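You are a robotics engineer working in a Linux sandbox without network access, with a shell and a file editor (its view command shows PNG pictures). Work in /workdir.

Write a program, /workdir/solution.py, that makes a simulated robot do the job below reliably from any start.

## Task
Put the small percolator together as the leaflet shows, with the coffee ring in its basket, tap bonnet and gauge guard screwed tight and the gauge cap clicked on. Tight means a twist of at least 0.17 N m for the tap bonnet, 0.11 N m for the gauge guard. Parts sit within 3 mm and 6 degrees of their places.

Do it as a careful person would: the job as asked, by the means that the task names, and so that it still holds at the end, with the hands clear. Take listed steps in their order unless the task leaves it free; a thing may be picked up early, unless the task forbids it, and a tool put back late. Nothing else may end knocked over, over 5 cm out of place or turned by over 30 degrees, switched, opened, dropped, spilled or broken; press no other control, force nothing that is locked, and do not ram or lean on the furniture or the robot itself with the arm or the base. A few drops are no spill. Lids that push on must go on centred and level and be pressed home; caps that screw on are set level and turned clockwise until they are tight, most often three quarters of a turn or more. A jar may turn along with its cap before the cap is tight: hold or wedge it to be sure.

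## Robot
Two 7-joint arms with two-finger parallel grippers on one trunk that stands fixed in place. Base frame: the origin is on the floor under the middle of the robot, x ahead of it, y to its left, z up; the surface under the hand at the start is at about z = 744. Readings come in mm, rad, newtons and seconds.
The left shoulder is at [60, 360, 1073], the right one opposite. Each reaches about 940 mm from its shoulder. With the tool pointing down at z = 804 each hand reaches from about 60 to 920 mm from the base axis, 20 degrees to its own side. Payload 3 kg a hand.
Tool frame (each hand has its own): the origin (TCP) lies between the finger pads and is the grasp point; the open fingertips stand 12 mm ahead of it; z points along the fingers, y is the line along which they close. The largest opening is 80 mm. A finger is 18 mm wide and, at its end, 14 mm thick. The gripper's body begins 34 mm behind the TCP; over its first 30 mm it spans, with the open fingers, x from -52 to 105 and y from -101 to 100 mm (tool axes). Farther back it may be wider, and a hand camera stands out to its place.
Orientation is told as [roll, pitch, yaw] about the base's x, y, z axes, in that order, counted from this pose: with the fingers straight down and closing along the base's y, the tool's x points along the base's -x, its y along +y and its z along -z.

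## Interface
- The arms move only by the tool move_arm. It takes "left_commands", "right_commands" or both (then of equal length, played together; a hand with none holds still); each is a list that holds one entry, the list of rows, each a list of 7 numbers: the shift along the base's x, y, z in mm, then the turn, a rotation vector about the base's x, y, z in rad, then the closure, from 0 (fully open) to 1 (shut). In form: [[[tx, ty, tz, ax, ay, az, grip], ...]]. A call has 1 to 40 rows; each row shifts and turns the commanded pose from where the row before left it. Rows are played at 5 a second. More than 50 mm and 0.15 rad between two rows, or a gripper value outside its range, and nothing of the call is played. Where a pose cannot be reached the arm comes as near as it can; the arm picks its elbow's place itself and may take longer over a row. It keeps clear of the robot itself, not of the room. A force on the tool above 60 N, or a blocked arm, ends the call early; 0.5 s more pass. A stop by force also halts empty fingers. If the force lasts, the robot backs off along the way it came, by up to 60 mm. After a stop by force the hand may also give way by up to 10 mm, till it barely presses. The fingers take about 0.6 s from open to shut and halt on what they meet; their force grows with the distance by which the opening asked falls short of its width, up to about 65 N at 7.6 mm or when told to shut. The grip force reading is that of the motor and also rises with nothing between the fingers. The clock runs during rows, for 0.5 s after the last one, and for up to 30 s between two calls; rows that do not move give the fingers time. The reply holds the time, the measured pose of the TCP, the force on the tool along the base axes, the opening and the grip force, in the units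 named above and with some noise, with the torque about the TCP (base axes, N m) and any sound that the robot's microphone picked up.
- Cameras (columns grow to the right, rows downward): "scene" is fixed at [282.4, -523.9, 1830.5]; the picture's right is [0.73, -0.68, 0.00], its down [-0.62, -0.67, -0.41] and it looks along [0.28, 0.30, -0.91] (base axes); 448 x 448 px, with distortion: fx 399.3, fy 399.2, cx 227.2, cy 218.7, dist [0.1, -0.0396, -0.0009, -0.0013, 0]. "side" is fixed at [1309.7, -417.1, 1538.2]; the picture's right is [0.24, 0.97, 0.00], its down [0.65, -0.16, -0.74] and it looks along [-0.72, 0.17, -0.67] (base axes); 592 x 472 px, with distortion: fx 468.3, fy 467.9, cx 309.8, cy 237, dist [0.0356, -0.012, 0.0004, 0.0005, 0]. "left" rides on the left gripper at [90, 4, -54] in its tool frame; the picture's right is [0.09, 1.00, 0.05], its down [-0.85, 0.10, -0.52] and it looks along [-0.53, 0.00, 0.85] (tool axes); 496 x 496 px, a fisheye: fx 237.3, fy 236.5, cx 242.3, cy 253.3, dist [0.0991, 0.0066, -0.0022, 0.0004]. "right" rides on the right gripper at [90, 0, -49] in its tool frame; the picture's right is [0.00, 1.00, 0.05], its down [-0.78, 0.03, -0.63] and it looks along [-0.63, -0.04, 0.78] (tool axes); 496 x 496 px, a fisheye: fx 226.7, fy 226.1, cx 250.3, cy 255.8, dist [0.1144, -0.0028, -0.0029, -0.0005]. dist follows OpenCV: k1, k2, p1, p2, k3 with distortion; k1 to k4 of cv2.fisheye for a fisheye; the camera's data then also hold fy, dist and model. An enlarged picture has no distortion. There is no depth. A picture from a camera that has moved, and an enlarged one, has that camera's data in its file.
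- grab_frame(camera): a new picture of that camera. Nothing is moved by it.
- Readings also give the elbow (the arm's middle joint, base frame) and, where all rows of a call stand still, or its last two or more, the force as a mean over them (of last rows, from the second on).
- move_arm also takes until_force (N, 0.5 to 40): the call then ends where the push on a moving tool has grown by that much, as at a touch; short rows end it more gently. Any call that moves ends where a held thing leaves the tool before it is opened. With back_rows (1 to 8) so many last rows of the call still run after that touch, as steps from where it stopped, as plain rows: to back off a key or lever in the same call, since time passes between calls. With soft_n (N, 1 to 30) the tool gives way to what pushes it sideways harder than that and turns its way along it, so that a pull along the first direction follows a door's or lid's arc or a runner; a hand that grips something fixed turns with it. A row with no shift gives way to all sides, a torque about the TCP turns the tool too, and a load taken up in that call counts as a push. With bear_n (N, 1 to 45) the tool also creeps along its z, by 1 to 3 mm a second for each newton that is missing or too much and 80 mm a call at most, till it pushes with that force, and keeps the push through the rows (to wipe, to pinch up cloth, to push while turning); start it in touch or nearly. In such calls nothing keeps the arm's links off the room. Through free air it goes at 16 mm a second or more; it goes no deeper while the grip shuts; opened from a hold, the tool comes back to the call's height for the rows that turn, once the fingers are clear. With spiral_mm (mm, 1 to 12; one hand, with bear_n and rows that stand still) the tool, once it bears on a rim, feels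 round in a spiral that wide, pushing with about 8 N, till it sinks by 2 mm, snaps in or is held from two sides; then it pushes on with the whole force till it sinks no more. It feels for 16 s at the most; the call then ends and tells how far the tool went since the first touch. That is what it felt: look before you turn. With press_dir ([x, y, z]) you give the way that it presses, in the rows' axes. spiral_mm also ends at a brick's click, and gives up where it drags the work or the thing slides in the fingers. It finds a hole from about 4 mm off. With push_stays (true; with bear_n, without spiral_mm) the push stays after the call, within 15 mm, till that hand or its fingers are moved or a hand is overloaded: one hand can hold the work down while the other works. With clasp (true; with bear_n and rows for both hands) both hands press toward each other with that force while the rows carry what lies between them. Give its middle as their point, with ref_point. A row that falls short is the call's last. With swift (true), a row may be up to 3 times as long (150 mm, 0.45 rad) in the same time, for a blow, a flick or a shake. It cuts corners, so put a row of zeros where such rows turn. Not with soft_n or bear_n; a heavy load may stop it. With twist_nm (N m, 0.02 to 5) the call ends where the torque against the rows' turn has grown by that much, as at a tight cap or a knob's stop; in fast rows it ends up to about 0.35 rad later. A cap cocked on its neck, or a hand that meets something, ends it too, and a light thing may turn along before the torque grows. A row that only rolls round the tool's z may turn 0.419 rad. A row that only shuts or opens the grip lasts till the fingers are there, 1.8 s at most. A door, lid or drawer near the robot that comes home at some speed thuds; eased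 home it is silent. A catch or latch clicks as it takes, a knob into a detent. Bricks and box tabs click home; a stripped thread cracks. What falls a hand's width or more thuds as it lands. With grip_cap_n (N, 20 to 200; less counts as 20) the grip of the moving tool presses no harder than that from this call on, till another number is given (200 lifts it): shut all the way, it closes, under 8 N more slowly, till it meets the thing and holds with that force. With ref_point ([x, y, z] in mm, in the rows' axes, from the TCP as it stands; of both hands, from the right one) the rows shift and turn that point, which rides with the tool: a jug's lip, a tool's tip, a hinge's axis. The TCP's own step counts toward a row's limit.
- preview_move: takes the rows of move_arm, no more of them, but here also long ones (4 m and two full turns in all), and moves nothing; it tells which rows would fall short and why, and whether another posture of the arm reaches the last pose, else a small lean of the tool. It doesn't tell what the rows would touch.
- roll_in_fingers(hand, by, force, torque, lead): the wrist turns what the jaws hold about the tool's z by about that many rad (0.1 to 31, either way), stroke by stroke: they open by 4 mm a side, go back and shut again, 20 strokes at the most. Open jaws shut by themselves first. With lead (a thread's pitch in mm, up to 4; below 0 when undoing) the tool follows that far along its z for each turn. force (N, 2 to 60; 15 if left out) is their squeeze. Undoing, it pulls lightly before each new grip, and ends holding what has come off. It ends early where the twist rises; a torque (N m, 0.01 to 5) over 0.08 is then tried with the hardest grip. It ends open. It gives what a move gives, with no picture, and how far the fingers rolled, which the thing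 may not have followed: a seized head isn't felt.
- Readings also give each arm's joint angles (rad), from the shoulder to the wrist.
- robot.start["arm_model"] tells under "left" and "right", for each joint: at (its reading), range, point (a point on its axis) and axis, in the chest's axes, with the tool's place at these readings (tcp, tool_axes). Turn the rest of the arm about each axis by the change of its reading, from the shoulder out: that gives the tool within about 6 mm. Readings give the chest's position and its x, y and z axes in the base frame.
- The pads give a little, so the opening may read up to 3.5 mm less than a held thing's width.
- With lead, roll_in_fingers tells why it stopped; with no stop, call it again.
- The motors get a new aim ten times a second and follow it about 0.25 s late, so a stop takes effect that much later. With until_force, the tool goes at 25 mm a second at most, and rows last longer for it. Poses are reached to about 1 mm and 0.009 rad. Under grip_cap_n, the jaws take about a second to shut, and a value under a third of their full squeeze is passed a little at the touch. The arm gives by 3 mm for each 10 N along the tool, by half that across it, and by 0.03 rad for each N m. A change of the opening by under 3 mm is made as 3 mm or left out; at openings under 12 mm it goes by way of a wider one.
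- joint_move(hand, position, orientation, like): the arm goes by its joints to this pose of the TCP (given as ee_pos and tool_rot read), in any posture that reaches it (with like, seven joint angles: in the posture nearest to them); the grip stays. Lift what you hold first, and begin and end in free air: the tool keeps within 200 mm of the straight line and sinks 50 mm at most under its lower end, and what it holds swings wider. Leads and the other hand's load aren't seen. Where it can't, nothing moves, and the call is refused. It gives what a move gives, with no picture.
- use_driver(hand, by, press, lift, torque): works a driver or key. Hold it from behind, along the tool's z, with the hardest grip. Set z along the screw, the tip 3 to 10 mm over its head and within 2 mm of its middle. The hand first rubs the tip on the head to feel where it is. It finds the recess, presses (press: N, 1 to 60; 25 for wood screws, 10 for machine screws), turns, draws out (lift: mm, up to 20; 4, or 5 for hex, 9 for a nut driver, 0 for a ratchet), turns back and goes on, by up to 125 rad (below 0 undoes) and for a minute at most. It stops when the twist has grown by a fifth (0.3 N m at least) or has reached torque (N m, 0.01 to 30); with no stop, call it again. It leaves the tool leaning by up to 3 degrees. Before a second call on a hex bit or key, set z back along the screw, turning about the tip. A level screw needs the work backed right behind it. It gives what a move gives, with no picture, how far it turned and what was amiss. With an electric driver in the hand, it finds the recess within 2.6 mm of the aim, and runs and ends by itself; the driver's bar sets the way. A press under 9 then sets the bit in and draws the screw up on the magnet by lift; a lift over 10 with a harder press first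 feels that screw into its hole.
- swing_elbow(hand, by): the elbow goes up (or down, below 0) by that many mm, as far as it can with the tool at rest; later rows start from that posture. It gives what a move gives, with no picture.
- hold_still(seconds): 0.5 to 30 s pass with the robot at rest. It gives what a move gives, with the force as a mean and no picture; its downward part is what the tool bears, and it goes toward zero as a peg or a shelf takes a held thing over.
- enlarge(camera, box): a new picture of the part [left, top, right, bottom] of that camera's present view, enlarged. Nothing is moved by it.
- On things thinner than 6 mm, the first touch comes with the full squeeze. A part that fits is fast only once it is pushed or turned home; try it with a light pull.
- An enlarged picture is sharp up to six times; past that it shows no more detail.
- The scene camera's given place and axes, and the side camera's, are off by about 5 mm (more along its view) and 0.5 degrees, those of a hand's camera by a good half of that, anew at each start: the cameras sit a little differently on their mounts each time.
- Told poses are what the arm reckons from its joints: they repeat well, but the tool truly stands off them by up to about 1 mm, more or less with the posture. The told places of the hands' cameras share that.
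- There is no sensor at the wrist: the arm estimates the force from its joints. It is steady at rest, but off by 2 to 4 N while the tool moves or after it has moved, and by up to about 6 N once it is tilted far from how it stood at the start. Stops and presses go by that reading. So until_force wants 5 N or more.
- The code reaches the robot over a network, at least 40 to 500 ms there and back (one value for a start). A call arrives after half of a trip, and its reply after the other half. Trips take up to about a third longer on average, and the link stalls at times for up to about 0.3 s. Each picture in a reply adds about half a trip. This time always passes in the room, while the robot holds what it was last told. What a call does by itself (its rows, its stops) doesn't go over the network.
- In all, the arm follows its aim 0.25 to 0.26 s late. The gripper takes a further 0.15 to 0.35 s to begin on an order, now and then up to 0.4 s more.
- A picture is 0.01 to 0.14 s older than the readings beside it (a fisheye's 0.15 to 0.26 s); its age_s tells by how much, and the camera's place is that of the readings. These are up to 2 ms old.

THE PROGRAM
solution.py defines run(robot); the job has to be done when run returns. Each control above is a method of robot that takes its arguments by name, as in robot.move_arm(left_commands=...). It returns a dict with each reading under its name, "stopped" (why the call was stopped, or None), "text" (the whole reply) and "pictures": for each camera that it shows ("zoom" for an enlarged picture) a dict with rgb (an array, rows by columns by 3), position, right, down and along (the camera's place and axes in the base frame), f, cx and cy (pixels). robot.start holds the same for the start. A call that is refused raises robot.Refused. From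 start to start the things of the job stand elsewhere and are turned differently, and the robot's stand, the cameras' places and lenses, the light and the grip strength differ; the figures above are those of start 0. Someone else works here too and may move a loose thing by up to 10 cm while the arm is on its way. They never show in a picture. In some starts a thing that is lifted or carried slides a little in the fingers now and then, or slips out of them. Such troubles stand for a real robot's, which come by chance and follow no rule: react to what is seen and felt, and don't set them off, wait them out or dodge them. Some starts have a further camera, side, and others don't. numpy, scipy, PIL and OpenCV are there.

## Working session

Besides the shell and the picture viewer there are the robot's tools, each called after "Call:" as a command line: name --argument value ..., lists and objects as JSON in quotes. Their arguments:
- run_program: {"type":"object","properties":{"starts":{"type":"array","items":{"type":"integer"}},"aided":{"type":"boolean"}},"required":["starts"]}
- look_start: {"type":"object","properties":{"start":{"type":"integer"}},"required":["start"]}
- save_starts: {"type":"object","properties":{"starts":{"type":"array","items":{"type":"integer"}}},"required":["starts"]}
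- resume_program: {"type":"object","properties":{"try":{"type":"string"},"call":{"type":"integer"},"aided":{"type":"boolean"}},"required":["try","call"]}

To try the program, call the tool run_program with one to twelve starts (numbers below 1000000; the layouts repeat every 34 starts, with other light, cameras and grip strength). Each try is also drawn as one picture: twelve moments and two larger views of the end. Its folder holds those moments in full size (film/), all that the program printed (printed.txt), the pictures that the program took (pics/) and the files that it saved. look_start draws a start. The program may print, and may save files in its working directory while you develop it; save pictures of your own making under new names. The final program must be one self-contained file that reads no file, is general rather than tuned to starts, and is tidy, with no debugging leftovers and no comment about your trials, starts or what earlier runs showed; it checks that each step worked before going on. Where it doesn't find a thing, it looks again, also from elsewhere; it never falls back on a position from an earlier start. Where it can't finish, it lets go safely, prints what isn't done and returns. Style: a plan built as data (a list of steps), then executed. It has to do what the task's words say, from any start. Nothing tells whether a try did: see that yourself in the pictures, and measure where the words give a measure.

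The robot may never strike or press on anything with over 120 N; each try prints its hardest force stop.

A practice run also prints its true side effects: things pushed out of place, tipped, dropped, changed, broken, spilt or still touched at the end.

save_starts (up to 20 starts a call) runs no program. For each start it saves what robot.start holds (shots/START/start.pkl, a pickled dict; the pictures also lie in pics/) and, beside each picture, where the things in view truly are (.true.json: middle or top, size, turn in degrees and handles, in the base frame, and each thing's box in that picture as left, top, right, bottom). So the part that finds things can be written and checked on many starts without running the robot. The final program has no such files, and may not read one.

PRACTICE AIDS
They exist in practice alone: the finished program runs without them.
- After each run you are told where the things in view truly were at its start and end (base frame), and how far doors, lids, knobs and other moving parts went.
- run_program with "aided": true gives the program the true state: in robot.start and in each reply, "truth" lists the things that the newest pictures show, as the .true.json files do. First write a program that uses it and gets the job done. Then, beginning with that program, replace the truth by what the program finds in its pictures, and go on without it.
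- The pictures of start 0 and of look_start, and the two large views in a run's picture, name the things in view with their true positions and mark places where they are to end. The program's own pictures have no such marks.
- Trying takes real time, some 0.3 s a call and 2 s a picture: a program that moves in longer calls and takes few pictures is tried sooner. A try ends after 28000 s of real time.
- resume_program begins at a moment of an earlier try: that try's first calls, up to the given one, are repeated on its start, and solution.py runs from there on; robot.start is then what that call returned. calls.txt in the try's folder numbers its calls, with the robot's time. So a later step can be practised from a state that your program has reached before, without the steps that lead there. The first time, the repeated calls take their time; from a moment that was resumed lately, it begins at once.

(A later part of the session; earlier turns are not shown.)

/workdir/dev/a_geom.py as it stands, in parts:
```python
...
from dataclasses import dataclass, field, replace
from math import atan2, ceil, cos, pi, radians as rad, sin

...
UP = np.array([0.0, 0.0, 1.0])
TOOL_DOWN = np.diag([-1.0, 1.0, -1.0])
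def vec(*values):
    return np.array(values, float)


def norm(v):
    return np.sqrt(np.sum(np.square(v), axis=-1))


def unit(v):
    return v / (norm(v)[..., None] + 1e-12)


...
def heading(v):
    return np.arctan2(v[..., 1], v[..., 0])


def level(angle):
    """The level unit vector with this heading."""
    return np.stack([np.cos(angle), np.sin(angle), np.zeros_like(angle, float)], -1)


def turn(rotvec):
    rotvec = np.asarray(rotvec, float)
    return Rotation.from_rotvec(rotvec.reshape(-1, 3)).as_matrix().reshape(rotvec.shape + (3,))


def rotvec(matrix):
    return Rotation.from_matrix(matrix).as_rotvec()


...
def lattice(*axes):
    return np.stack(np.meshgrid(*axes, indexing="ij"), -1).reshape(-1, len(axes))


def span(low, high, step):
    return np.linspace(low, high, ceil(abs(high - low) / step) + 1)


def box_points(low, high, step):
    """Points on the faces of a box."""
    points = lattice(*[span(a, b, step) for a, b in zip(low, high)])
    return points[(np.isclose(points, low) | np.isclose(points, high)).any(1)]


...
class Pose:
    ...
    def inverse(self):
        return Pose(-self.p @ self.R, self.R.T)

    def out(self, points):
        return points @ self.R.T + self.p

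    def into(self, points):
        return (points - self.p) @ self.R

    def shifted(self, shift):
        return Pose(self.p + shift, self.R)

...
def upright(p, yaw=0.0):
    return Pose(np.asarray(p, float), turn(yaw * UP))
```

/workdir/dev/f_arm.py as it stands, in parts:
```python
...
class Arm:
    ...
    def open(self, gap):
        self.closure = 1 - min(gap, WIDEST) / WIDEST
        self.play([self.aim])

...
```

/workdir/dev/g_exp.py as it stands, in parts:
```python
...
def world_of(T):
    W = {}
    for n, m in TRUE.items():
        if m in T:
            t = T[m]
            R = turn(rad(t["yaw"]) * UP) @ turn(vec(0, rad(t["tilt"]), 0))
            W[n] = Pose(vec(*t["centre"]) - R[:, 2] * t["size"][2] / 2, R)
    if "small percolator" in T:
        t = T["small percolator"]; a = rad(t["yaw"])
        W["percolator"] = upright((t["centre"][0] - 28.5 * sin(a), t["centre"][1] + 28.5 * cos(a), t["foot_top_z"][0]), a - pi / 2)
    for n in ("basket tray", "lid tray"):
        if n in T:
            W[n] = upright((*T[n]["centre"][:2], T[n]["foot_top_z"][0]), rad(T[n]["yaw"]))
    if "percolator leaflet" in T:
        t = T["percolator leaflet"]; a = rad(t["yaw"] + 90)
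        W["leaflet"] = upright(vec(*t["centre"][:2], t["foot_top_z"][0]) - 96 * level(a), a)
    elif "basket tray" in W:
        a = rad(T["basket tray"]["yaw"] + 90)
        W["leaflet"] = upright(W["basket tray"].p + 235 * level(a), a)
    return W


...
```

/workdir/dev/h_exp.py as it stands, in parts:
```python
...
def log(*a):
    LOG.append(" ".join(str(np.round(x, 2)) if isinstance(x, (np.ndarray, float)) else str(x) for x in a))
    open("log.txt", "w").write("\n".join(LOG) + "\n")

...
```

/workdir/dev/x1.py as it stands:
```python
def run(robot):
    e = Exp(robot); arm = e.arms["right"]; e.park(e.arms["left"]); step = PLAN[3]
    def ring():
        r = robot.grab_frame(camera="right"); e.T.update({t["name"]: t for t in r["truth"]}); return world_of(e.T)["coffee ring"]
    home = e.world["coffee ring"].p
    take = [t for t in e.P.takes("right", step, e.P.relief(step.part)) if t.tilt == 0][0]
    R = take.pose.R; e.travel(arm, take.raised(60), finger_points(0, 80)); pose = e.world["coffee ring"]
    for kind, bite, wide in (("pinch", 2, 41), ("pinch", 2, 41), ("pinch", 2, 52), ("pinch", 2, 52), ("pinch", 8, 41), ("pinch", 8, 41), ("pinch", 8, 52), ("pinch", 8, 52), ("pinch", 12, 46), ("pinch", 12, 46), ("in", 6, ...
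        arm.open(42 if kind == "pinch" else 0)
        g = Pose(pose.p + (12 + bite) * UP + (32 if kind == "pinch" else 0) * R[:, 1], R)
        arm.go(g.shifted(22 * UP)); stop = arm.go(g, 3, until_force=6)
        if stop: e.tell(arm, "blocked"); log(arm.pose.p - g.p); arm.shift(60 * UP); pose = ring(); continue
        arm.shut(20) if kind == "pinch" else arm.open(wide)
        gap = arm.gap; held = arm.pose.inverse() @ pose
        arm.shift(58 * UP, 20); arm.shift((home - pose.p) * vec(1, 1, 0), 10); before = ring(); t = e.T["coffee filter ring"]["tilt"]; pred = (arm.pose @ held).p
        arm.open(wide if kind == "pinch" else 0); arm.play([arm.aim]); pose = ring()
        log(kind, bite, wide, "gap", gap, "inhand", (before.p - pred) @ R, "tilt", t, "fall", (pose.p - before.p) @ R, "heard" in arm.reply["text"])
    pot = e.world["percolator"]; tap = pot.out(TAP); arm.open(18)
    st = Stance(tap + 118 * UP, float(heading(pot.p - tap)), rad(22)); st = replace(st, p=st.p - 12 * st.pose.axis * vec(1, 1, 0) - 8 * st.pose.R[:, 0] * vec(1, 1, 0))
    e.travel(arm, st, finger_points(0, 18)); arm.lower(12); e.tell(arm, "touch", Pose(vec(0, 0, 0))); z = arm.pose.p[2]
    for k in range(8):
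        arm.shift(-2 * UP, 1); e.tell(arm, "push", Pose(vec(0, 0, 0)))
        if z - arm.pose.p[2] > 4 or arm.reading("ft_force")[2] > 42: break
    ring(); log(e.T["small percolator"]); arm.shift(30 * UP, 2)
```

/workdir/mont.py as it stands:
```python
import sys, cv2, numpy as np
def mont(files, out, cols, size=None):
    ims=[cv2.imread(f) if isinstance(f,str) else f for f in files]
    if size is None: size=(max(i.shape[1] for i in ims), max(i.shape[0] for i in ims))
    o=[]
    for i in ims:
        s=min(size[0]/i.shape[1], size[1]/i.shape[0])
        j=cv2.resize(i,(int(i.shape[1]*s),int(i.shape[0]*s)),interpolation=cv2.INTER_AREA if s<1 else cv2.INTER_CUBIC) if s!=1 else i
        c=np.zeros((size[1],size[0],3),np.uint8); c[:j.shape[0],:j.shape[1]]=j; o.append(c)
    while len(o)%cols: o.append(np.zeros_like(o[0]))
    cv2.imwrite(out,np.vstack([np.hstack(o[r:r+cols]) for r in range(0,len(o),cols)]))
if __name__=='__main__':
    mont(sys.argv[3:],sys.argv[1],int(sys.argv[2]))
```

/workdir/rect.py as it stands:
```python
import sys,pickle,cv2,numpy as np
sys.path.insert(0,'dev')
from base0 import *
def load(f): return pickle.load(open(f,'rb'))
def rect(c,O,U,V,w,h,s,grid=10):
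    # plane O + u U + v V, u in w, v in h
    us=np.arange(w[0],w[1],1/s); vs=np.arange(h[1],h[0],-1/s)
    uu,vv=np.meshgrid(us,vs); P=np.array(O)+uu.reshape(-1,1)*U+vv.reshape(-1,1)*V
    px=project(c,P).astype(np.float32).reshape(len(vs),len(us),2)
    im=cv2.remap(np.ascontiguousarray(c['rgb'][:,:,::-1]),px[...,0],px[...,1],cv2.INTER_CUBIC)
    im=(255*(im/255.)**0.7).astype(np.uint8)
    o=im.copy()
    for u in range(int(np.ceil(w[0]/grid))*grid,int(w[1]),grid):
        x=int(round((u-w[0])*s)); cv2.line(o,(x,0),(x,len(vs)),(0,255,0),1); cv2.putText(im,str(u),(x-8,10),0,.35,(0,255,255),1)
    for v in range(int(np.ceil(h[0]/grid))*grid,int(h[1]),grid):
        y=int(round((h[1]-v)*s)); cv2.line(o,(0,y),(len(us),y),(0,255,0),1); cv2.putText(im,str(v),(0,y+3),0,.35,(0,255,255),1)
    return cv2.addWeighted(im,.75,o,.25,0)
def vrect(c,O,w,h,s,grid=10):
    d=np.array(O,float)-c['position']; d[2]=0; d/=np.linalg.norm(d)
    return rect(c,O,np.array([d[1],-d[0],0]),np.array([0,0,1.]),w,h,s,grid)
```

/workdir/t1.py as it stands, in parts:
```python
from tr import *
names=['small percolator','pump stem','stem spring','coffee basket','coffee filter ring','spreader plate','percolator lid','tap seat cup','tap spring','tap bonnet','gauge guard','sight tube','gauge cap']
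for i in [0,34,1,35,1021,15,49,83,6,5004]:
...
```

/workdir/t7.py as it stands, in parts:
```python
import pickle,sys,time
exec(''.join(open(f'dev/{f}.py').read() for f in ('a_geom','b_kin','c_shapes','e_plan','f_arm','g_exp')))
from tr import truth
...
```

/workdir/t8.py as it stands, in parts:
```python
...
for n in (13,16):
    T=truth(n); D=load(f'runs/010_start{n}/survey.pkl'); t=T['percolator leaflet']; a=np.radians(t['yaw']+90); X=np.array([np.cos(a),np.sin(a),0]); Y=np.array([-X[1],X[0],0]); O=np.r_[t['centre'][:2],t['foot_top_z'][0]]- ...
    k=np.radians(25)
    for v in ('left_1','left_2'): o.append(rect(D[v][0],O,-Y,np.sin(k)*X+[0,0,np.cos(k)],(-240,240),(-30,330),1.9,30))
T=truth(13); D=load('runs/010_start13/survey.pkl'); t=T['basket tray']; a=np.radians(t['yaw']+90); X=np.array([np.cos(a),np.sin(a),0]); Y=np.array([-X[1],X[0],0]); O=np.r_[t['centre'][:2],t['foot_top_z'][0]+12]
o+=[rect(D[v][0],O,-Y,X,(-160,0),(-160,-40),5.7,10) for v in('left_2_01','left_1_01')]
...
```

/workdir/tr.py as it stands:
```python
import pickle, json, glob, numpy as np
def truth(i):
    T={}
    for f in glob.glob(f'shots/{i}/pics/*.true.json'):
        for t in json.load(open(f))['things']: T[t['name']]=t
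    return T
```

View /workdir/v/m.png

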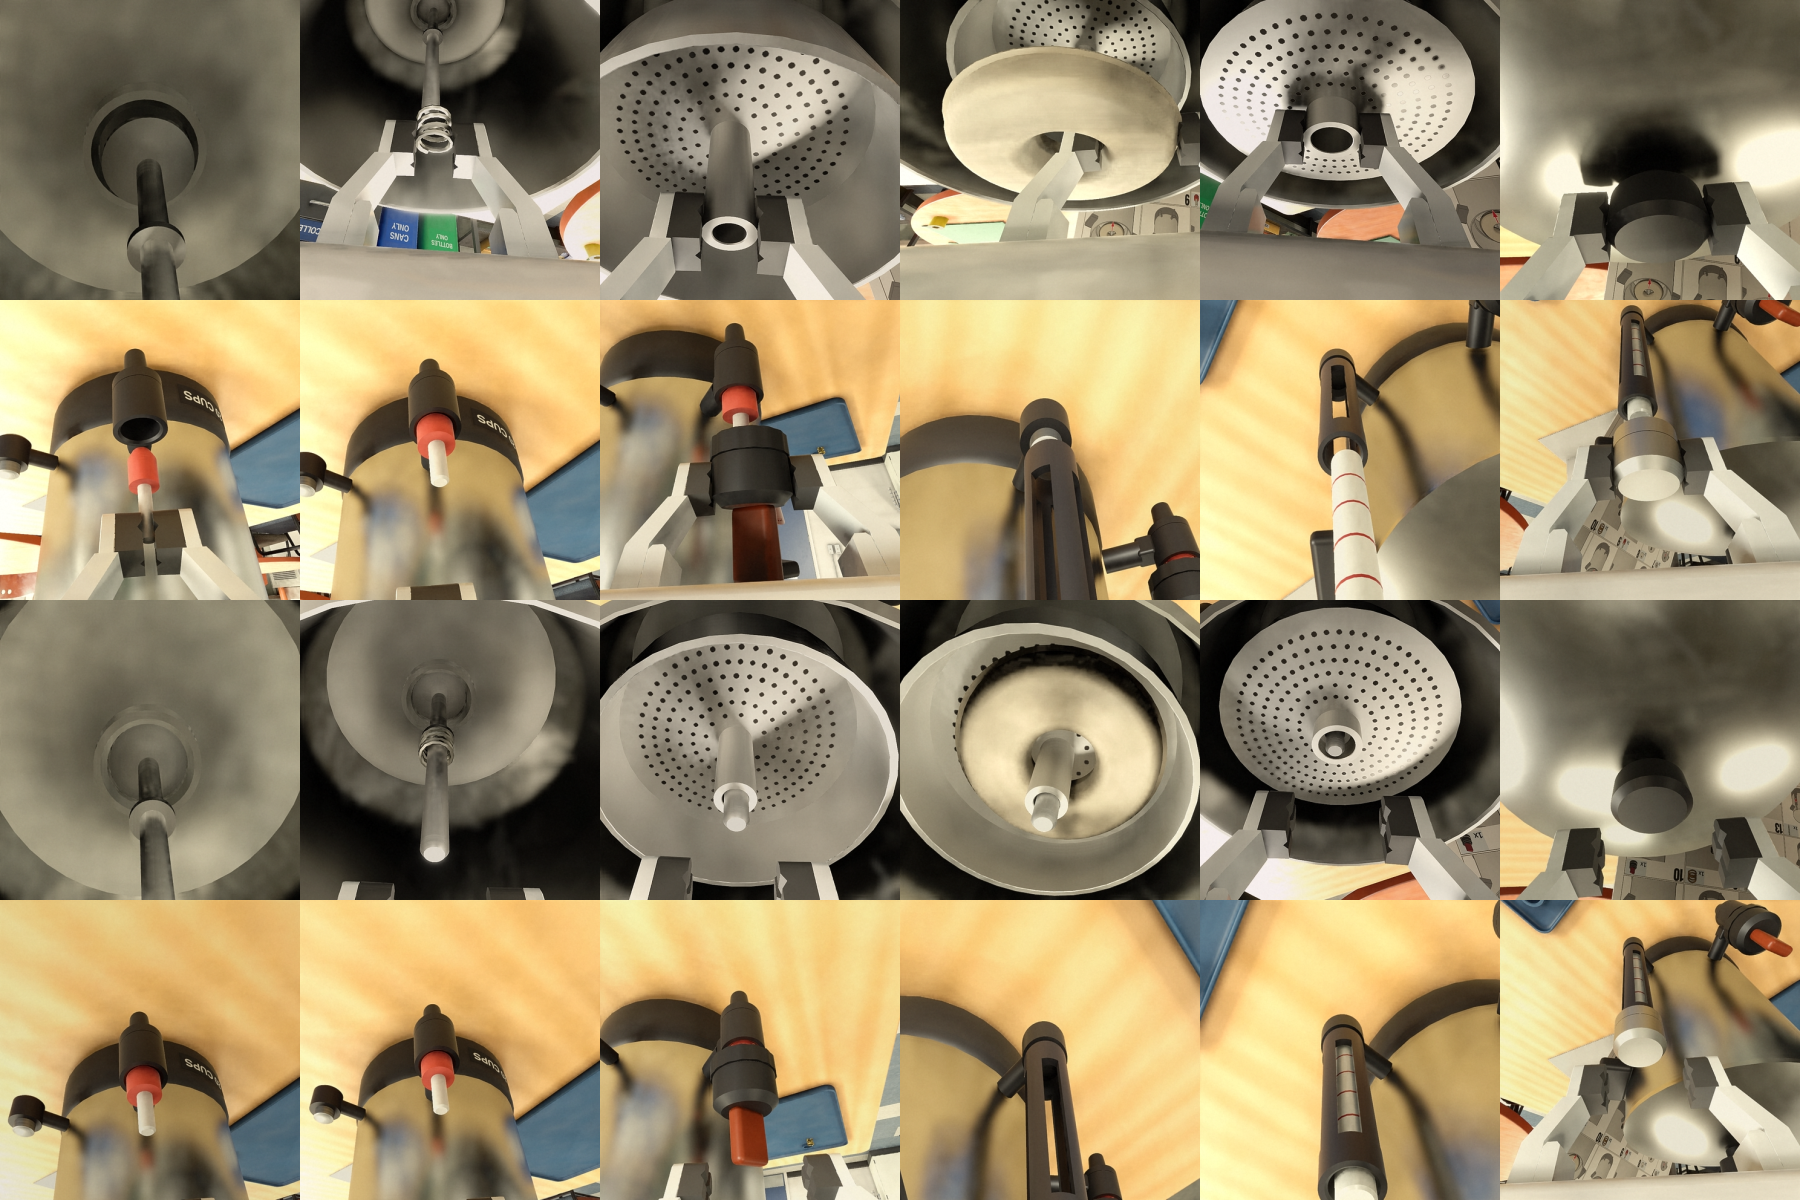

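```bash
cd /workdir && cp dev/c_shapes.py dev/c_shapes_old.py && cat > dev/c_shapes.py <<'E'
# ---------------------------------------------------------------- shapes
# A piece tells its surface (cloud), the edges that show from an eye, as points and
# tangents (edges), and which lines of sight it cuts (cuts).

ORIGIN = Pose(vec(0, 0, 0))


def along(a, b, step):
    """Evenly spread points between a and b."""
    count = max(1, round(float(norm(b - a)) / step))
    return a + (np.arange(count)[:, None] + 0.5) / count * (b - a)


def spun(profile, angle):
    return profile[..., :1] * level(angle) + profile[..., 1:] * UP


class Lathe:
    """A turned piece; its profile of (radius, height) runs counter-clockwise."""

    def __init__(self, profile, at=ORIGIN):
        self.at, self.a = at, np.array(profile, float)
        self.b = np.roll(self.a, -1, 0)
        self.normal = unit((self.b - self.a)[:, ::-1] * (1, -1))
        step = 0.45 * np.sqrt(self.a[:, 0].max())
        rings, flanks = [], []
        for a, b, normal, before in zip(self.a, self.b, self.normal, np.roll(self.normal, 1, 0)):
            if a[0] > 0:
                angle = along(vec(0), vec(2 * pi), step / a[0])[:, 0]
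                rings.append([spun(v, angle) for v in (a + 0.03 * (normal + before), normal, before)]
                             + [level(angle + pi / 2)])
            if a[0] + b[0] > 0 and normal[0] != 0:
                flanks += [(point + 0.03 * normal, normal, unit(b - a)) for point in along(a, b, 1.5 * step)]
        self.rings, self.flanks = np.concatenate(rings, 1), np.array(flanks).transpose(1, 0, 2)

    def cloud(self):
        profile = np.concatenate([self.a] + [along(a, b, 2.5) for a, b in zip(self.a, self.b)])
        return np.concatenate([spun(point, span(0, 2 * pi, 2.5 / max(point[0], 1))) for point in profile])

    def edges(self, eye):
        points, one, other, tangents = self.rings
        faces = (np.sum((eye - points) * one, 1) > 0).astype(int) + (np.sum((eye - points) * other, 1) > 0)
        shown = (faces == 1) | (faces == 2) & (np.sum(one * other, 1) < 0.8)
        point, normal, slope = self.flanks
        cosine = (point[:, 0] - normal[:, 1] / normal[:, 0] * (eye[2] - point[:, 1])) / (norm(eye[:2]) + 1e-9)
        grazed = (np.abs(cosine) < 1) & (normal[:, 0] > 0)
        angles = [heading(eye) + sign * np.arccos(cosine[grazed]) for sign in (1, -1)]
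        return (np.concatenate([points[shown]] + [spun(point[grazed], angle) for angle in angles]),
                np.concatenate([tangents[shown]] + [spun(slope[grazed], angle) for angle in angles]))

    def cuts(self, eye, sights):
        (out, up), (run, rise) = self.normal.T, (self.b - self.a).T
        u, v = np.sum(self.normal * self.a, 1) - up * eye[2], -up * sights[:, 2:]
        ss, se, ee = norm(sights[:, :2])[:, None] ** 2, sights[:, :2] @ eye[:2, None], eye[:2] @ eye[:2]
        A, B, C = out ** 2 * ss - v * v + 1e-12, out ** 2 * se - u * v, out ** 2 * ee - u * u
        t = (np.multiply.outer((-1, 1), np.sqrt((B * B - A * C).clip(0))) - B) / A
        r = np.sqrt(np.abs(ee + t * (2 * se + t * ss))) - self.a[:, 0]
        z = eye[2] + t * sights[:, 2:] - self.a[:, 1]
        share = (r * run + z * rise) / (run * run + rise * rise)
        return ((np.abs(t - 0.5) < 0.5) & (np.abs(share - 0.5) <= 0.5) & (np.abs(r * out + z * up) < 0.01)).any((0, 2))


class Lines:
    """Straight edges without a body."""

    def __init__(self, ends, step, at=ORIGIN):
        self.at, ends = at, np.array(ends, float)
        runs = [along(a, b, step) for a, b in ends]
        self.points = np.concatenate(runs)
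        self.tangents = np.repeat(unit(ends[:, 1] - ends[:, 0]), [len(run) for run in runs], 0)

    def cloud(self):
        return self.points

    def edges(self, eye):
        return self.points, self.tangents

    def cuts(self, eye, sights):
        return np.zeros(len(sights), bool)


class Block:
    """A box; only its edges along the given axes are looked for."""

    def __init__(self, low, high, at=ORIGIN, sharp=""):
        self.at, self.low, self.high = at, vec(*low), vec(*high)
        corners = lattice(*zip(self.low - 0.03, self.high + 0.03))
        ends = [(a, b) for a in corners for b in corners if (a != b).sum() == 1 and (a <= b).all()]
        lines = Lines(ends, 0.4 * np.sqrt(norm(self.high - self.low)))
        keep = lines.tangents @ [axis in sharp for axis in "xyz"] > 0.5
        self.points, self.tangents = lines.points[keep], lines.tangents[keep]

    def cloud(self):
        return box_points(self.low, self.high, 3)

    def edges(self, eye):
        return self.points, self.tangents

    def cuts(self, eye, sights):
        a, b = (self.low - eye) / (sights + 1e-12), (self.high - eye) / (sights + 1e-12)
        return np.minimum(a, b).max(1).clip(0) < np.maximum(a, b).min(1).clip(None, 1)


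class Shape:
    def __init__(self, *pieces, rests=((0, 0),), spins=1):
        """`rests` holds the (lean, roll) in degrees at which it can lie; `spins` is how many turns about z to try."""
        self.pieces, self.rests, self.spins = pieces, rests, spins
        self.cloud = np.concatenate([piece.at.out(piece.cloud()) for piece in pieces])
        self.middle = (self.cloud.min(0) + self.cloud.max(0)) / 2
        self.size = norm(self.cloud - self.middle).max()
        self.radius, self.height = norm(self.cloud[:, :2]).max(), self.cloud[:, 2].max()

    def hides(self, eye, points):
        sights, hidden = points - eye, np.zeros(len(points), bool)
        nearest = (sights @ (self.middle - eye) / norm(sights) ** 2).clip(0, 1)
        near = norm(eye + nearest[:, None] * sights - self.middle) < self.size
        for piece in self.pieces if near.any() else ():
            hidden[near] |= piece.cuts(piece.at.into(eye), sights[near] @ piece.at.R)
        return hidden

    def edges(self, eye):
        found = [(piece.at, *piece.edges(piece.at.into(eye))) for piece in self.pieces]
        points = np.concatenate([at.out(points) for at, points, _ in found])
        tangents = np.concatenate([tangents @ at.R.T for at, _, tangents in found])
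        shown = ~self.hides(eye, points)
        return points[shown], tangents[shown]


E
cat > t9.py <<'E'
import pickle,cv2,numpy as np,sys,glob
from mont import mont
print(sorted(f.split('/')[-1][:-4] for f in glob.glob('runs/006_start1/*.pkl')))
print(sorted(f.split('/')[-1][:-4] for f in glob.glob('runs/005_start1/*.pkl')))
fs=[f for f in sorted(glob.glob('runs/00[56]_start1/*.png')) if 'spring' in f]+[f for f in sorted(glob.glob('runs/01[23]_start*/z*spring_[abd].png'))]
print(fs)
o=[]
for f in fs:
    im=cv2.imread(f); h,w=im.shape[:2]
    if '/z' in f: im=im[h//2-130:h//2+130,w//2-130:w//2+130]
    o.append(im)
mont(o,'v/m.png',5,(360,360))
E
python t9.py; cat t2.py
```

```text
['g-40', 'g140', 'g50', 'gf', 'gf2', 'gf3', 'h_bonnet', 'h_bonnet2', 'h_cap', 'h_cup', 'h_cup2', 'h_guard', 'h_guardtop', 'h_lid', 'h_ring', 'h_tube', 'h_tubetop', 'p_all', 'p_gauge', 'p_gauge2', 'p_tap', 'p_tap2', 'p_top', 'p_top2', 'p_well', 'p_well2']
['f_a', 'f_b', 'f_c', 'f_d', 'f_e', 'f_f', 's_coffee_basket', 's_coffee_filter_ring', 's_gauge_guard', 's_percolator_lid', 's_pump_stem', 's_small_percolator', 's_spreader_plate', 's_stem_spring', 's_tap_bonnet', 's_tap_spring']
['runs/005_start1/s_stem_spring.png', 'runs/005_start1/s_tap_spring.png', 'runs/012_start8/z05_stem_spring_a.png', 'runs/012_start8/z06_stem_spring_b.png', 'runs/012_start8/z08_stem_spring_d.png', 'runs/012_start8/z32_tap_spring_a.png', 'runs/012_start8/z33_tap_spring_a.png', 'runs/012_start8/z34_tap_spring_b.png', 'runs/012_start8/z36_tap_spring_d.png', 'runs/013_start28/z05_tap_spring_a.png', 'runs/013_start28/z06_tap_spring_b.png', 'runs/013_start28/z08_tap_spring_d.png']
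from rect import *
from mont import mont
from tr import truth
from cal1 import axes
T=truth(1)
g,X=pickle.load(open('cal2.pkl','rb')); ref=pickle.load(open('cal1.pkl','rb'))
CAL={'left':np.r_[X[0][:3],ref['runs/008_start1','left'][3:]],'right':np.r_[X[1][:3],ref['runs/008_start1','right'][3:]]}
def cal(f,h):
    c,st=load('runs/006_start1/'+f+'.pkl'); A=axes(c); x=CAL[h]; c['position']=c['position']+A@x[:3]; A=A@Rot.from_rotvec(x[3:]/1000).as_matrix(); c['right'],c['down'],c['along']=A.T; return c
def O(n): return np.array([*T[n]['centre'][:2],T[n]['foot_top_z'][0]],float)
a=np.radians(-54); y=np.array([-np.sin(a),np.cos(a),0]); C=O('small percolator')+28.5*y
if __name__=='__main__':
    print(C)
    X_,Y_=np.eye(3)[:2]
    o=[rect(cal('p_top','right'),C+[0,0,225],X_,Y_,(-120,120),(-120,120),2.6,10),rect(cal('p_top2','right'),C+[0,0,225],X_,Y_,(-120,120),(-120,120),2.6,10)]
    for z in (55,):
        o+=[rect(cal('p_well','right'),C+[0,0,z],X_,Y_,(-40,40),(-40,40),7.8,10),rect(cal('p_well2','right'),C+[0,0,z],X_,Y_,(-40,40),(-40,40),7.8,10)]
    tap=C-131*y
    o+=[vrect(cal('p_tap','right'),tap,(-40,40),(30,110),7.8,5),rect(cal('p_tap2','right'),tap+[0,0,95],X_,Y_,(-30,30),(-30,30),10,5)]
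    mont(o,'v/m.png',3)
```

View /workdir/v/m.png

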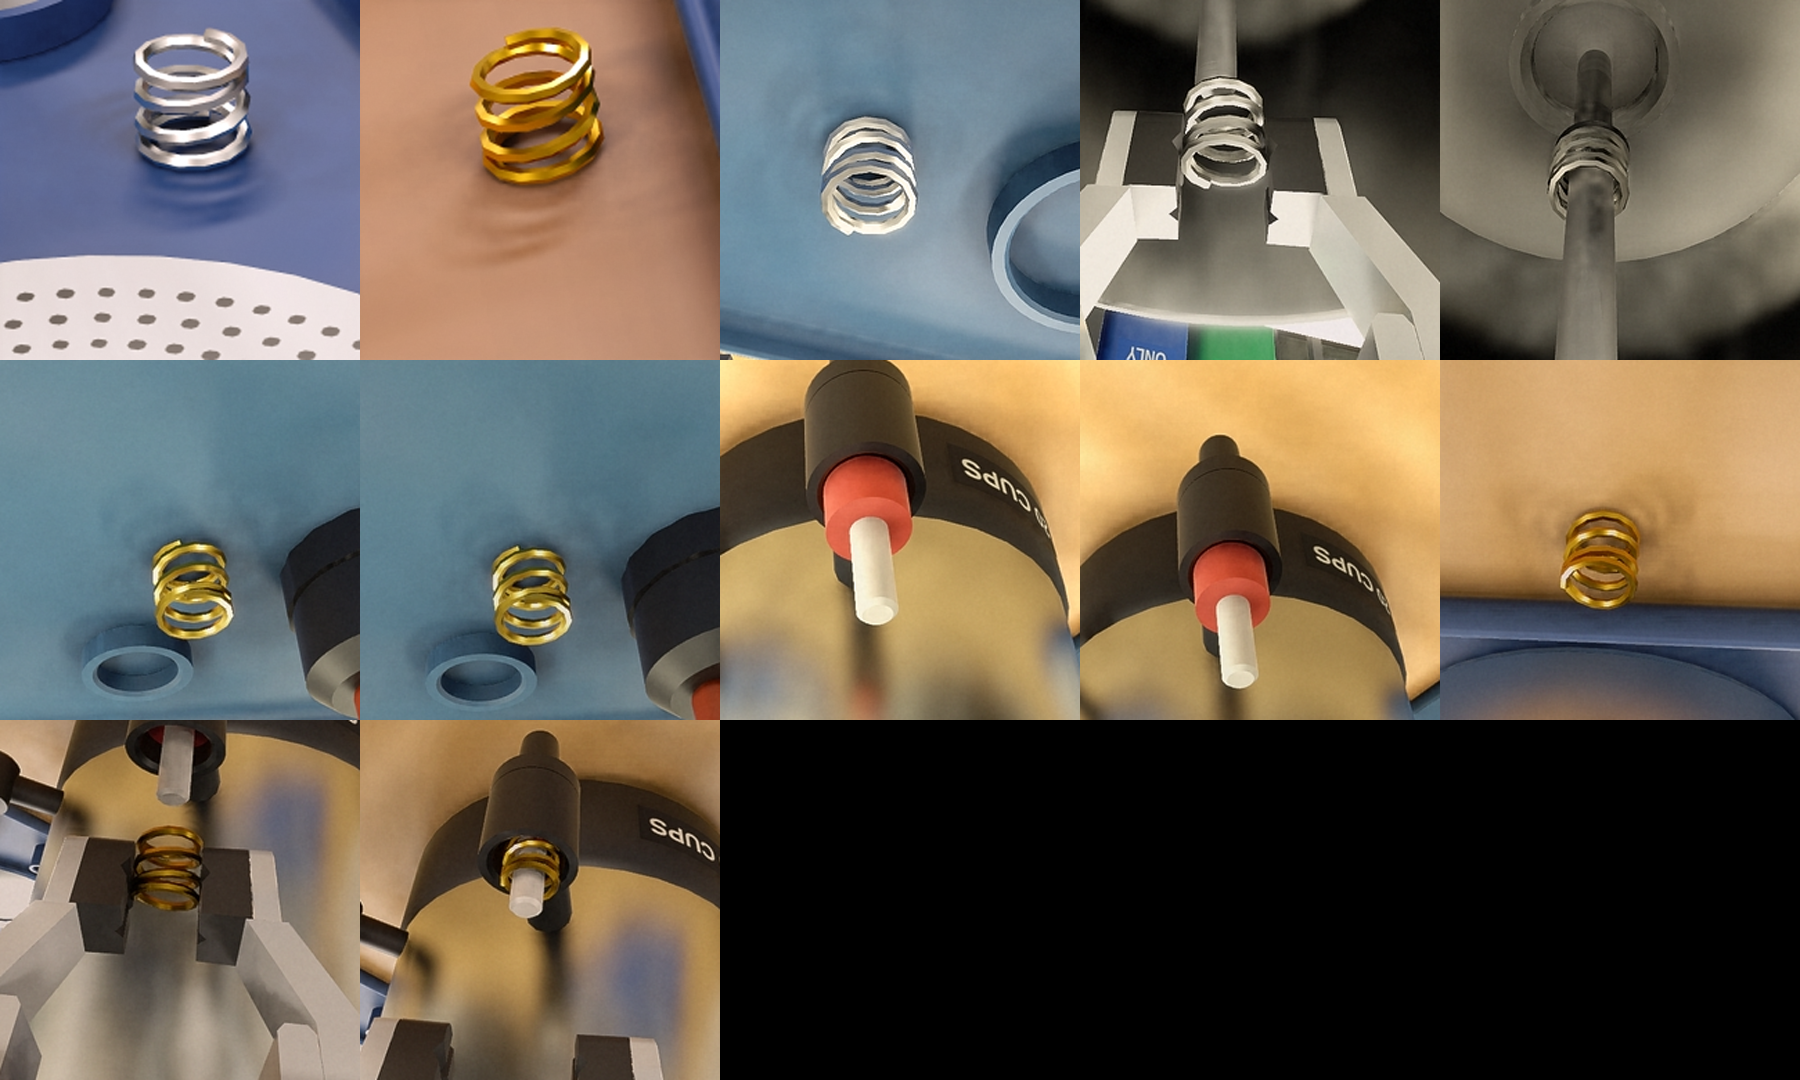

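```bash
cd /workdir && python - <<'E'
s=open('dev/c_shapes.py').read()
s=s.replace('''class Shape:
''','''class Coil:
    """A spring with closed end turns."""

    def __init__(self, radius, height, wire, turns, end=0.6, end_rise=1.0):
        self.at, self.wire = ORIGIN, wire
        share = span(0, turns, 1 / 22)
        rise = np.interp(share, (0, end, turns - end, turns),
                         (wire, wire + end_rise, height - wire - end_rise, height - wire))
        self.core = (radius - wire) * level(2 * pi * share) + rise[:, None] * UP
        self.tangents = unit(np.gradient(self.core, axis=0))

    def cloud(self):
        return np.concatenate([self.core + self.wire * way for way in (UP, -UP, level(heading(self.core)))])

    def edges(self, eye):
        aside = self.wire * unit(np.cross(self.tangents, self.core - eye))
        return np.r_[self.core + aside, self.core - aside], np.r_[self.tangents, self.tangents]

    def cuts(self, eye, sights):
        beads = np.r_[self.core, (self.core[1:] + self.core[:-1]) / 2] - eye
        ahead = unit(sights) @ beads.T
        return ((norm(beads) ** 2 - ahead ** 2 < self.wire ** 2) & (ahead < norm(sights)[:, None] - 2.5)).any(1)


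class Shape:
''')
open('dev/c_shapes.py','w').write(s)
E
cat > dev/c_things.py <<'E'
def pipe(bearing, height):
    """The frame of a pipe that leaves the pot's wall."""
    return Pose(85 * level(bearing) + height * UP, turn(bearing * UP) @ turn(vec(0, pi / 2, 0)))


def sleeve(inner, outer, low, high, x=0, y=0):
    return Lathe([(inner, low), (outer, low), (outer, high), (inner, high)], Pose(vec(x, y, 0)))


def tray(*holders):
    sides = [Block((136, -127, 0), (140, 127, 12), upright((0, 0, 0), k * pi / 2), "y") for k in range(4)]
    corners = [Block((186, -10, 0), (191, 10, 12), upright((0, 0, 0), (k + 0.5) * pi / 2), "y") for k in range(4)]
    return Shape(Block((-135, -135, 0), (135, 135, TRAY_FLOOR - 0.1)), *sides, *corners, *holders)


def leaflet():
    sheet = Pose(vec(0, 0, 0), turn(vec(0, rad(27), 0)))
    rules = ([((-1.1, y, 8), (-1.1, y, 270)) for y in (-122, -41, 41, 122)]
             + [((-1.1, -203, z), (-1.1, 203, z)) for z in (8, 97, 184, 270)])
    return Shape(Block((-1, -210, 0), (1, 210, 297), sheet, "yz"), Lines(rules, 8, sheet))


TRAY_FLOOR = 4.0
AXIS, TAP, GAUGE = vec(0, 0, 0), vec(131, 0, 0), 120 * level(rad(50))
STANDS, LIES, UPSIDE_DOWN = (0, 0), (90, 0), (180, 0)
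SHAPES = {
    "percolator": Shape(
        Lathe([(0, 0), (87, 0), (87, 55), (85, 55), (85, 225), (82, 225), (82, 62), (26.5, 62), (26.5, 72),
               (23, 72), (20, 69), (20, 62), (0, 62)]),
        Block((-28, 86, 185), (28, 112, 197), sharp="xy"), Block((-28, -112, 185), (28, -86, 197), sharp="xy"),
        Lathe([(0, 44), (6, 44), (6, 66), (13, 66), (13, 98), (10.5, 98), (9.5, 97), (9.5, 74), (0, 74)], Pose(TAP)),
        Lathe([(0, 0), (8, 0), (8, 40), (0, 40)], pipe(0, 75)),
        Lathe([(0, 61), (12, 61), (12, 82), (7.5, 82), (7.5, 88.5), (6, 90), (0, 90)], Pose(GAUGE)),
        Lathe([(0, 0), (6, 0), (6, 28), (0, 28)], pipe(rad(50), 71))),
    "basket tray": tray(sleeve(22, 25, 4, 12, 90, -85), sleeve(10, 13, 4, 12, -50, 100)),
    "lid tray": tray(sleeve(12, 15, 4, 24, 100, 100), sleeve(7.5, 10.5, 4, 24, 30, 100)),
    "leaflet": leaflet(),
    "pump stem": Shape(
        Lathe([(0, 0), (19, 0), (19, 3), (5, 12), (5, 69), (9, 69), (9, 72), (5, 72), (5, 148.5), (3.5, 150), (0, 150)]),
        rests=(STANDS, (95, 0))),
    "stem spring": Shape(Coil(9.5, 16, 0.9, 4.5), rests=(STANDS, LIES), spins=6),
    "basket": Shape(Lathe([(5.5, 0), (66, 0), (66, 42), (63.5, 42), (63.5, 2), (9, 2), (9, 49), (5.5, 49)])),
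    "coffee ring": Shape(Lathe([(33.5 + 16.5 * cos(a), 9 + 9 * sin(a)) for a in np.arange(14) * pi / 7])),
    "spreader plate": Shape(Lathe([(10, 0), (68, 0), (68, 2), (13.5, 2), (13.5, 16), (10, 16)])),
    "lid": Shape(Lathe([(0, 0), (81, 0), (81, 8), (88, 8), (88, 11), (8.5, 25), (8.5, 33), (16.5, 33), (16.5, 44), (13.5, 47), (0, 47)])),
    "seat cup": Shape(Lathe([(0, 0), (6, 0), (9, 3), (9, 16), (4, 16), (4, 37), (3, 38), (0, 38)]), rests=(STANDS, LIES)),
    "tap spring": Shape(Coil(8, 14, 0.8, 4.5), rests=(STANDS, LIES), spins=6),
    "bonnet": Shape(
        Lathe([(0, 21), (13.5, 21), (13.5, 0), (17.8, 0), (17.8, 8), (17.25, 8), (17.25, 21), (13, 27), (0, 27)]),
        Block((-10, -3.5, 27), (10, 3.5, 56), sharp="xyz"), rests=(STANDS, (92, 0), (103, 90)), spins=6),
    "gauge guard": Shape(Lathe([(7.7, 0), (11, 0), (11, 125), (8.8, 125), (7.7, 124)]), rests=(STANDS, LIES)),
    "sight tube": Shape(Lathe([(0, 0), (6.5, 0), (6.5, 127), (0, 127)]), rests=(STANDS, LIES)),
    "gauge cap": Shape(Lathe([(0, 18), (11, 18), (11, 0), (15, 0), (15, 19.5), (12, 24), (0, 24)]), rests=(STANDS, LIES)),
}


E
cat > dev/d_vision.py <<'E'
# ---------------------------------------------------------------- vision

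RANDOM = np.random.default_rng(0)


class View:
    """A picture with its camera; `covers` are the (shape, pose) pairs that block its sight."""

    def __init__(self, picture, mount=ORIGIN, covers=()):
        axes = np.c_[picture["right"], picture["down"], picture["along"]]
        self.camera = Pose(np.array(picture["position"], float), Rotation.from_matrix(axes).as_matrix()) @ mount
        self.eye, self.rgb, self.covers = self.camera.p, picture["rgb"], list(covers)
        self.focal, self.centre = vec(picture["f"], picture.get("fy", picture["f"])), vec(picture["cx"], picture["cy"])
        self.fisheye, self.dist = picture.get("model") == "fisheye", picture.get("dist")
        self.size, self.fields = np.array(self.rgb.shape[1::-1]), {}

    def project(self, points):
        x, y, z = np.moveaxis(self.camera.into(points).astype(np.float32), -1, 0)
        if self.fisheye:
            r = np.hypot(x, y) + 1e-6
            angle = np.arctan2(r, z).clip(0, 1.4)
            scale = angle * np.polyval(np.float32([*self.dist[::-1], 1]), angle * angle) / r
        else:
            scale = 1 / z.clip(1)
            if self.dist is not None:
                square = ((x * x + y * y) * scale * scale).clip(0, 1)
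                scale *= 1 + square * (float(self.dist[0]) + square * float(self.dist[1]))
        return np.stack([x * scale, y * scale], -1) * np.float32(self.focal) + np.float32(self.centre)

    def shows(self, points, things=()):
        """Which points lie in the picture and behind none of the covers and things."""
        shown = (np.abs(self.project(points) - self.size / 2) < self.size / 2 - 3).all(1)
        shown &= unit(points - self.eye) @ self.camera.axis > 0.5
        for shape, pose in self.covers + list(things):
            shown[shown] = ~shape.hides(pose.into(self.eye), pose.into(points[shown]))
        return shown

    def scale(self, point):
        """Pixels to the mm at this point."""
        return self.focal[0] / max(norm(point - self.eye), 30)

    @cached_property
    def contours(self):
        """At each edge pixel, the edge's direction as a doubled angle, weighted by its strength."""
        image = cv2.GaussianBlur(np.sqrt(self.rgb.astype(np.float32) + 6), (0, 0), 0.9)
        dx, dy = cv2.Scharr(image, -1, 1, 0), cv2.Scharr(image, -1, 0, 1)
        doubled = np.sum((dx + 1j * dy) ** 2, 2)
        slope = np.sqrt(doubled)
        slope /= max(np.percentile(np.abs(slope[self.rgb.max(2) > 12]), 30), 0.5)
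        edges = cv2.Canny(np.int16(30 * slope.real), np.int16(30 * slope.imag), 70, 130, L2gradient=True) > 0
        doubled *= edges * np.tanh(np.abs(slope) / 7) / (np.abs(doubled) + 1e-6)
        return np.dstack([doubled.real, doubled.imag]).astype(np.float32)

    def field(self, blur):
        grade = round(2 * np.log2(np.clip(blur, 1, 20)))
        if grade not in self.fields:
            blur = 2 ** (grade / 2)
            spread = cv2.GaussianBlur(self.contours, (0, 0), blur) * np.float32(2.6 * blur)
            self.fields[grade] = spread / np.maximum(np.hypot(spread[..., :1], spread[..., 1:]), 1)
        return self.fields[grade]

    def match(self, points, tangents, blur):
        """From -1 to 1: how well the picture's edges bear out each of these rows of edge points."""
        at = self.project(points)
        dx, dy = np.moveaxis(self.project(points + tangents) - at, -1, 0)
        seen = cv2.remap(self.field(blur), at, None, cv2.INTER_LINEAR)
        return (seen[..., 0] * (dy * dy - dx * dx) - 2 * seen[..., 1] * dx * dy) / (dx * dx + dy * dy + 1e-9)


@dataclass(frozen=True)
class Fit:
    pose: Pose
    match: float  # the share of the edges in sight that the pictures bear out
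    sight: float  # the share of the edges that are in sight


def edges_in_sight(shape, pose, view, things):
    points, tangents = shape.edges(pose.into(view.eye))
    shown = view.shows(pose.out(points), things)
    return points[shown], tangents[shown], shown.mean() if len(shown) else 0.0


def refine(shape, pose, views, doubt, reach, things=(), about=None):
    """The pose near the given one that fits the views best.

    `doubt` tells how far it may shift along and turn about each axis of the frame `about`,
    and `reach` how far off its edges may be at first. The search narrows step by step."""
    about = about or Pose(pose.out(shape.middle))
    within, doubt = about.inverse() @ pose, np.maximum(doubt, 1e-5)

    def moved(change):
        return about @ Pose(change[:3], turn(change[3:])) @ within

    def matches(changes, sets, blur):
        R = about.R @ turn(changes[:, 3:])
        p, R = about.out(changes[:, :3]) + R @ within.p, (R @ within.R).transpose(0, 2, 1)
        return np.concatenate([view.match(p[:, None] + points @ R, tangents @ R, blur * scale)
                               for view, points, tangents, scale in sets], 1).mean(1)

    finest, best = 0.2 + 0.002 * min(shape.size, 100), np.zeros((1, 6))
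    for stage, radius in enumerate(np.geomspace(reach, 0.08, 4 + ceil(2.2 * np.log(reach / 0.08)))):
        if stage % 3 == 0:
            now, sets, rows, sight = moved(best[0]), [], [], 0.0
            for view in views:
                points, tangents, share = edges_in_sight(shape, now, view, things)
                if len(points) > 8:
                    every, sight = ceil(len(points) / 170), max(sight, share)
                    points, tangents = points[::every], tangents[::every]
                    sets.append((view, points, tangents, view.scale(now.out(points).mean(0))))
                    across = unit(np.cross(tangents @ now.R.T, now.out(points) - view.eye)) @ about.R
                    rows.append(np.c_[across, np.cross(about.into(now.out(points)), across)] * doubt)
            if not sets:
                return Fit(pose, 0.0, 0.0)
            rows = np.concatenate(rows)
        spread = np.linalg.cholesky(np.linalg.inv(rows.T @ rows * 4 / len(rows) / radius ** 2 + np.eye(6) * reach / radius))
        parents = np.r_[best, np.zeros((1, 6))]
        count = 240 if stage == 0 else 90
        changes = np.r_[parents, np.resize(parents, (count, 6)) + RANDOM.normal(size=(count, 6)) @ spread.T * doubt]
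        match = matches(changes, sets, max(finest, 0.35 * radius))
        order = np.argsort(0.012 * np.log1p((changes / doubt) ** 2).sum(1) - match)
        best = changes[order[:7]]
    return Fit(moved(best.mean(0)), float(match[order[0]]), sight)


def scan(shape, places, rests, views, blur, count):
    """The best few of all the poses made of one of the places and one of the rests."""
    total = np.zeros((len(rests), len(places)))
    for view in views:
        known = {}
        for row, rest in zip(total, rests):
            middles = places + rest.out(shape.middle)
            eyes = (view.eye - middles) @ rest.R
            keys = np.rint(np.c_[5 * unit(eyes), 2 * np.log(norm(eyes))]) @ (1, 16, 256, 4096)
            keys[(np.abs(view.project(middles) - view.size / 2) > view.size / 2 + shape.size / 3).any(1)] = 0
            for key in np.unique(keys[keys != 0]):
                group = np.flatnonzero(keys == key)[:30000]
                if key not in known:
                    points, tangents = shape.edges(shape.middle + eyes[group].mean(0))
                    some = np.linspace(0, len(points) - 1, 48).astype(int)
                    known[key] = points[some], tangents[some]
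                points, tangents = known[key]
                row[group] += view.match(places[group, None] + rest.out(points), tangents @ rest.R.T,
                                         blur * view.scale(middles[group[0]])).mean(1)
    found = []
    for _ in range(min(count, total.size)):
        i, j = np.unravel_index(total.argmax(), total.shape)
        found.append(rests[i].shifted(places[j]))
        for row, rest in zip(total, rests):
            if np.trace(rest.R.T @ rests[i].R) > 2.4:
                row[norm(places - places[j]) < max(4 * blur, 0.4 * shape.radius)] = -9
    return found


E
sed -i 's/^from math import atan2/from functools import cached_property\nfrom math import atan2/' dev/a_geom.py
cat > lib.py <<'E'
import pickle,glob,time,sys,json,os
from mont import mont
from tr import truth
for f in os.environ.get('PARTS','a_geom b_kin c_shapes c_things d_vision d_hand').split():
    exec(compile(open(f'dev/{f}.py').read(),f'dev/{f}.py','exec'))
np.set_printoptions(suppress=True,precision=2,linewidth=200)
def load(f): return pickle.load(open(f,'rb'))
TRUE = {"pump stem": "pump stem", "stem spring": "stem spring", "basket": "coffee basket", "coffee ring": "coffee filter ring",
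        "spreader plate": "spreader plate", "lid": "percolator lid", "seat cup": "tap seat cup", "tap spring": "tap spring",
        "bonnet": "tap bonnet", "gauge guard": "gauge guard", "sight tube": "sight tube", "gauge cap": "gauge cap"}
def world_of(T):
    if isinstance(T,list): T={t['name']:t for t in T}
    W = {}
    for n, m in TRUE.items():
        if m in T:
            t = T[m]
            R = turn(rad(t["yaw"]) * UP) @ turn(vec(0, rad(t["tilt"]), 0))
            W[n] = Pose(vec(*t["centre"]) - R[:, 2] * t["size"][2] / 2, R)
    if "small percolator" in T:
        t = T["small percolator"]; a = rad(t["yaw"])
        W["percolator"] = upright((t["centre"][0] - 28.5 * sin(a), t["centre"][1] + 28.5 * cos(a), t["foot_top_z"][0]), a - pi / 2)
    for n in ("basket tray", "lid tray"):
        if n in T:
            W[n] = upright((*T[n]["centre"][:2], T[n]["foot_top_z"][0]), rad(T[n]["yaw"]+90))
    if "percolator leaflet" in T:
        t = T["percolator leaflet"]; a = rad(t["yaw"] + 90)
        W["leaflet"] = upright(vec(*t["centre"][:2], t["foot_top_z"][0]) - 96 * level(a), a)
    return W
def draw(view,items,s=1,things=(),crop=None,gamma=.75):
    im=cv2.resize((255*(view.rgb[:,:,::-1]/255.)**gamma).astype(np.uint8),None,fx=s,fy=s,interpolation=cv2.INTER_CUBIC); U=[]
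    for shape,pose in items:
        p,t,_=edges_in_sight(shape,pose,view,things)
        if not len(p): continue
        m=view.match(pose.out(p)[None],(t@pose.R.T)[None],.3*view.scale(pose.p))[0]
        for u,k in zip(view.project(pose.out(p)),m):
            cv2.circle(im,tuple(int(v) for v in np.rint(((u+.5)*s-.5)*8)),int(6*max(1,s*.7)),(0,255,0) if k>.35 else (255,0,255),-1,cv2.LINE_AA,3); U.append(u*s)
    if crop and U:
        U=np.array(U); c=(U.min(0)+U.max(0))/2; h=(U.max(0)-U.min(0)).max()/2+crop*s; a=np.maximum(c-h,0).astype(int); b=(c+h).astype(int); im=im[a[1]:b[1],a[0]:b[0]]
    return im
def cont(view):
    return cv2.cvtColor((255*norm(view.contours)).astype(np.uint8),cv2.COLOR_GRAY2BGR)
E
cat > dev/d_hand.py <<'E'
@lru_cache
def hand_shape(gap):
    """The hand at this opening, with the edges of its fingers that its own camera sees."""
    a, z, t, g = 8.85, -5.0, 9.5, 3.8
    ends = np.array([
        ((a, 0, z), (a, t, z)), ((a, t, z), (a, t, 8)), ((a, 0, z), (a, 0, g - 2.2)), ((a, 14.4, z), (a, 14.4, 8)),
        ((a, 0, g - 2.2), (a, 1.6, g)), ((a, 1.6, g), (a, 0, g + 2.2)), ((a, 0, z), (2.2, 0, z)),
        ((2.2, 0, z), (0, 1.6, z)), ((0, 1.6, z), (-2.2, 0, z)), ((-2.2, 0, z), (-a, 0, z)),
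        ((-a, 0, z), (-a, 8.4, z)), ((-a, 8.4, z), (a, 8.4, z)), ((8.55, 1, 10.4), (8.55, t, 10.4)),
        ((9.86, 25.7, -21), (9.86, 25.7, -31)), ((8.74, 15.26, z), (9.86, 25.7, -21)),
        ((-a, 8.4, z), (-10.36, 18.1, -24))]) + vec(0, gap / 2, 0)
    pieces = [Block((-30, -110, -100), (22, 110, -33)), Lines(np.r_[ends, ends * (1, -1, 1)], 1.0)]
    for at in (ORIGIN, upright((0, 0, 0), pi)):
        pieces += [Block((-8.3, gap / 2 + 1.7, -4.9), (8.3, gap / 2 + 14.2, 10.2), at),
                   Block((-8.3, -4, 0), (8.3, 2.5, 38), at @ Pose(vec(0, gap / 2 + 12, -6), turn(vec(-2.62, 0, 0))))]
    return Shape(*pieces)


def find_mount(views, tool, gap):
    """How a hand's camera truly sits, from enlarged views of its open fingers."""
    shape, camera = Shape(hand_shape(gap).pieces[1]), views[0].camera
    shifts = lattice(*[span(-9, 9, 0.9)] * 3)
    guesses = scan(shape, shifts, [tool], views, 0.5, 3)
    fit = max((refine(shape, guess, views, [2] * 3 + [0.006] * 3, 1.2) for guess in guesses), key=lambda f: f.match)
    return camera.inverse() @ tool @ fit.pose.inverse() @ camera, fit.match


E
cat > t10.py <<'E'
from lib import *
g,X=load('cal2.pkl'); ref=load('cal1.pkl')
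def toolpose(st,h): return Pose(np.array(st[h+'_ee_pos'],float),Rotation.from_euler('xyz',st[h+'_tool_rot']).as_matrix()@TOOL_DOWN)
o=[]
for ((R,h),x),x2 in zip(ref.items(),X):
    d=[load(f'{R}/{h}_fin0_{sg}.pkl') for sg in (1,-1)]; st=d[0][1]
    V=[View(c) for c,_ in d]; t=time.time()
    for k in range(2):
        m,q=find_mount(V,toolpose(st,h),80.)
        ref_m=Pose(x2[:3],turn(x2[3:]/1000)); tcp=V[0].camera.into(toolpose(st,h).p)
        print(R,h,'%.2f %.2fs'%(q,time.time()-t),m.p,'tcp diff',m.into(tcp)-ref_m.into(tcp),'rot err',rotvec(m.R)*1000-x[3:],'ref',x[3:])
    if len(o)<6:
        for c,_ in d[:1]: o+=[draw(View(c,m),[(hand_shape(80.),toolpose(st,h))]),cont(View(c))]
mont(o,'v/m.png',4)
E
python t10.py
```

```text
Traceback (most recent call last):
  File "/workdir/t10.py", line 1, in <module>
    from lib import *
  File "/workdir/lib.py", line 5, in <module>
    exec(compile(open(f'dev/{f}.py').read(),f'dev/{f}.py','exec'))
    ~~~~^^^^^^^^^^^^^^^^^^^^^^^^^^^^^^^^^^^^^^^^^^^^^^^^^^^^^^^^^^
  File "dev/d_hand.py", line 1, in <module>
    @lru_cache
     ^^^^^^^^^
NameError: name 'lru_cache' is not defined
```

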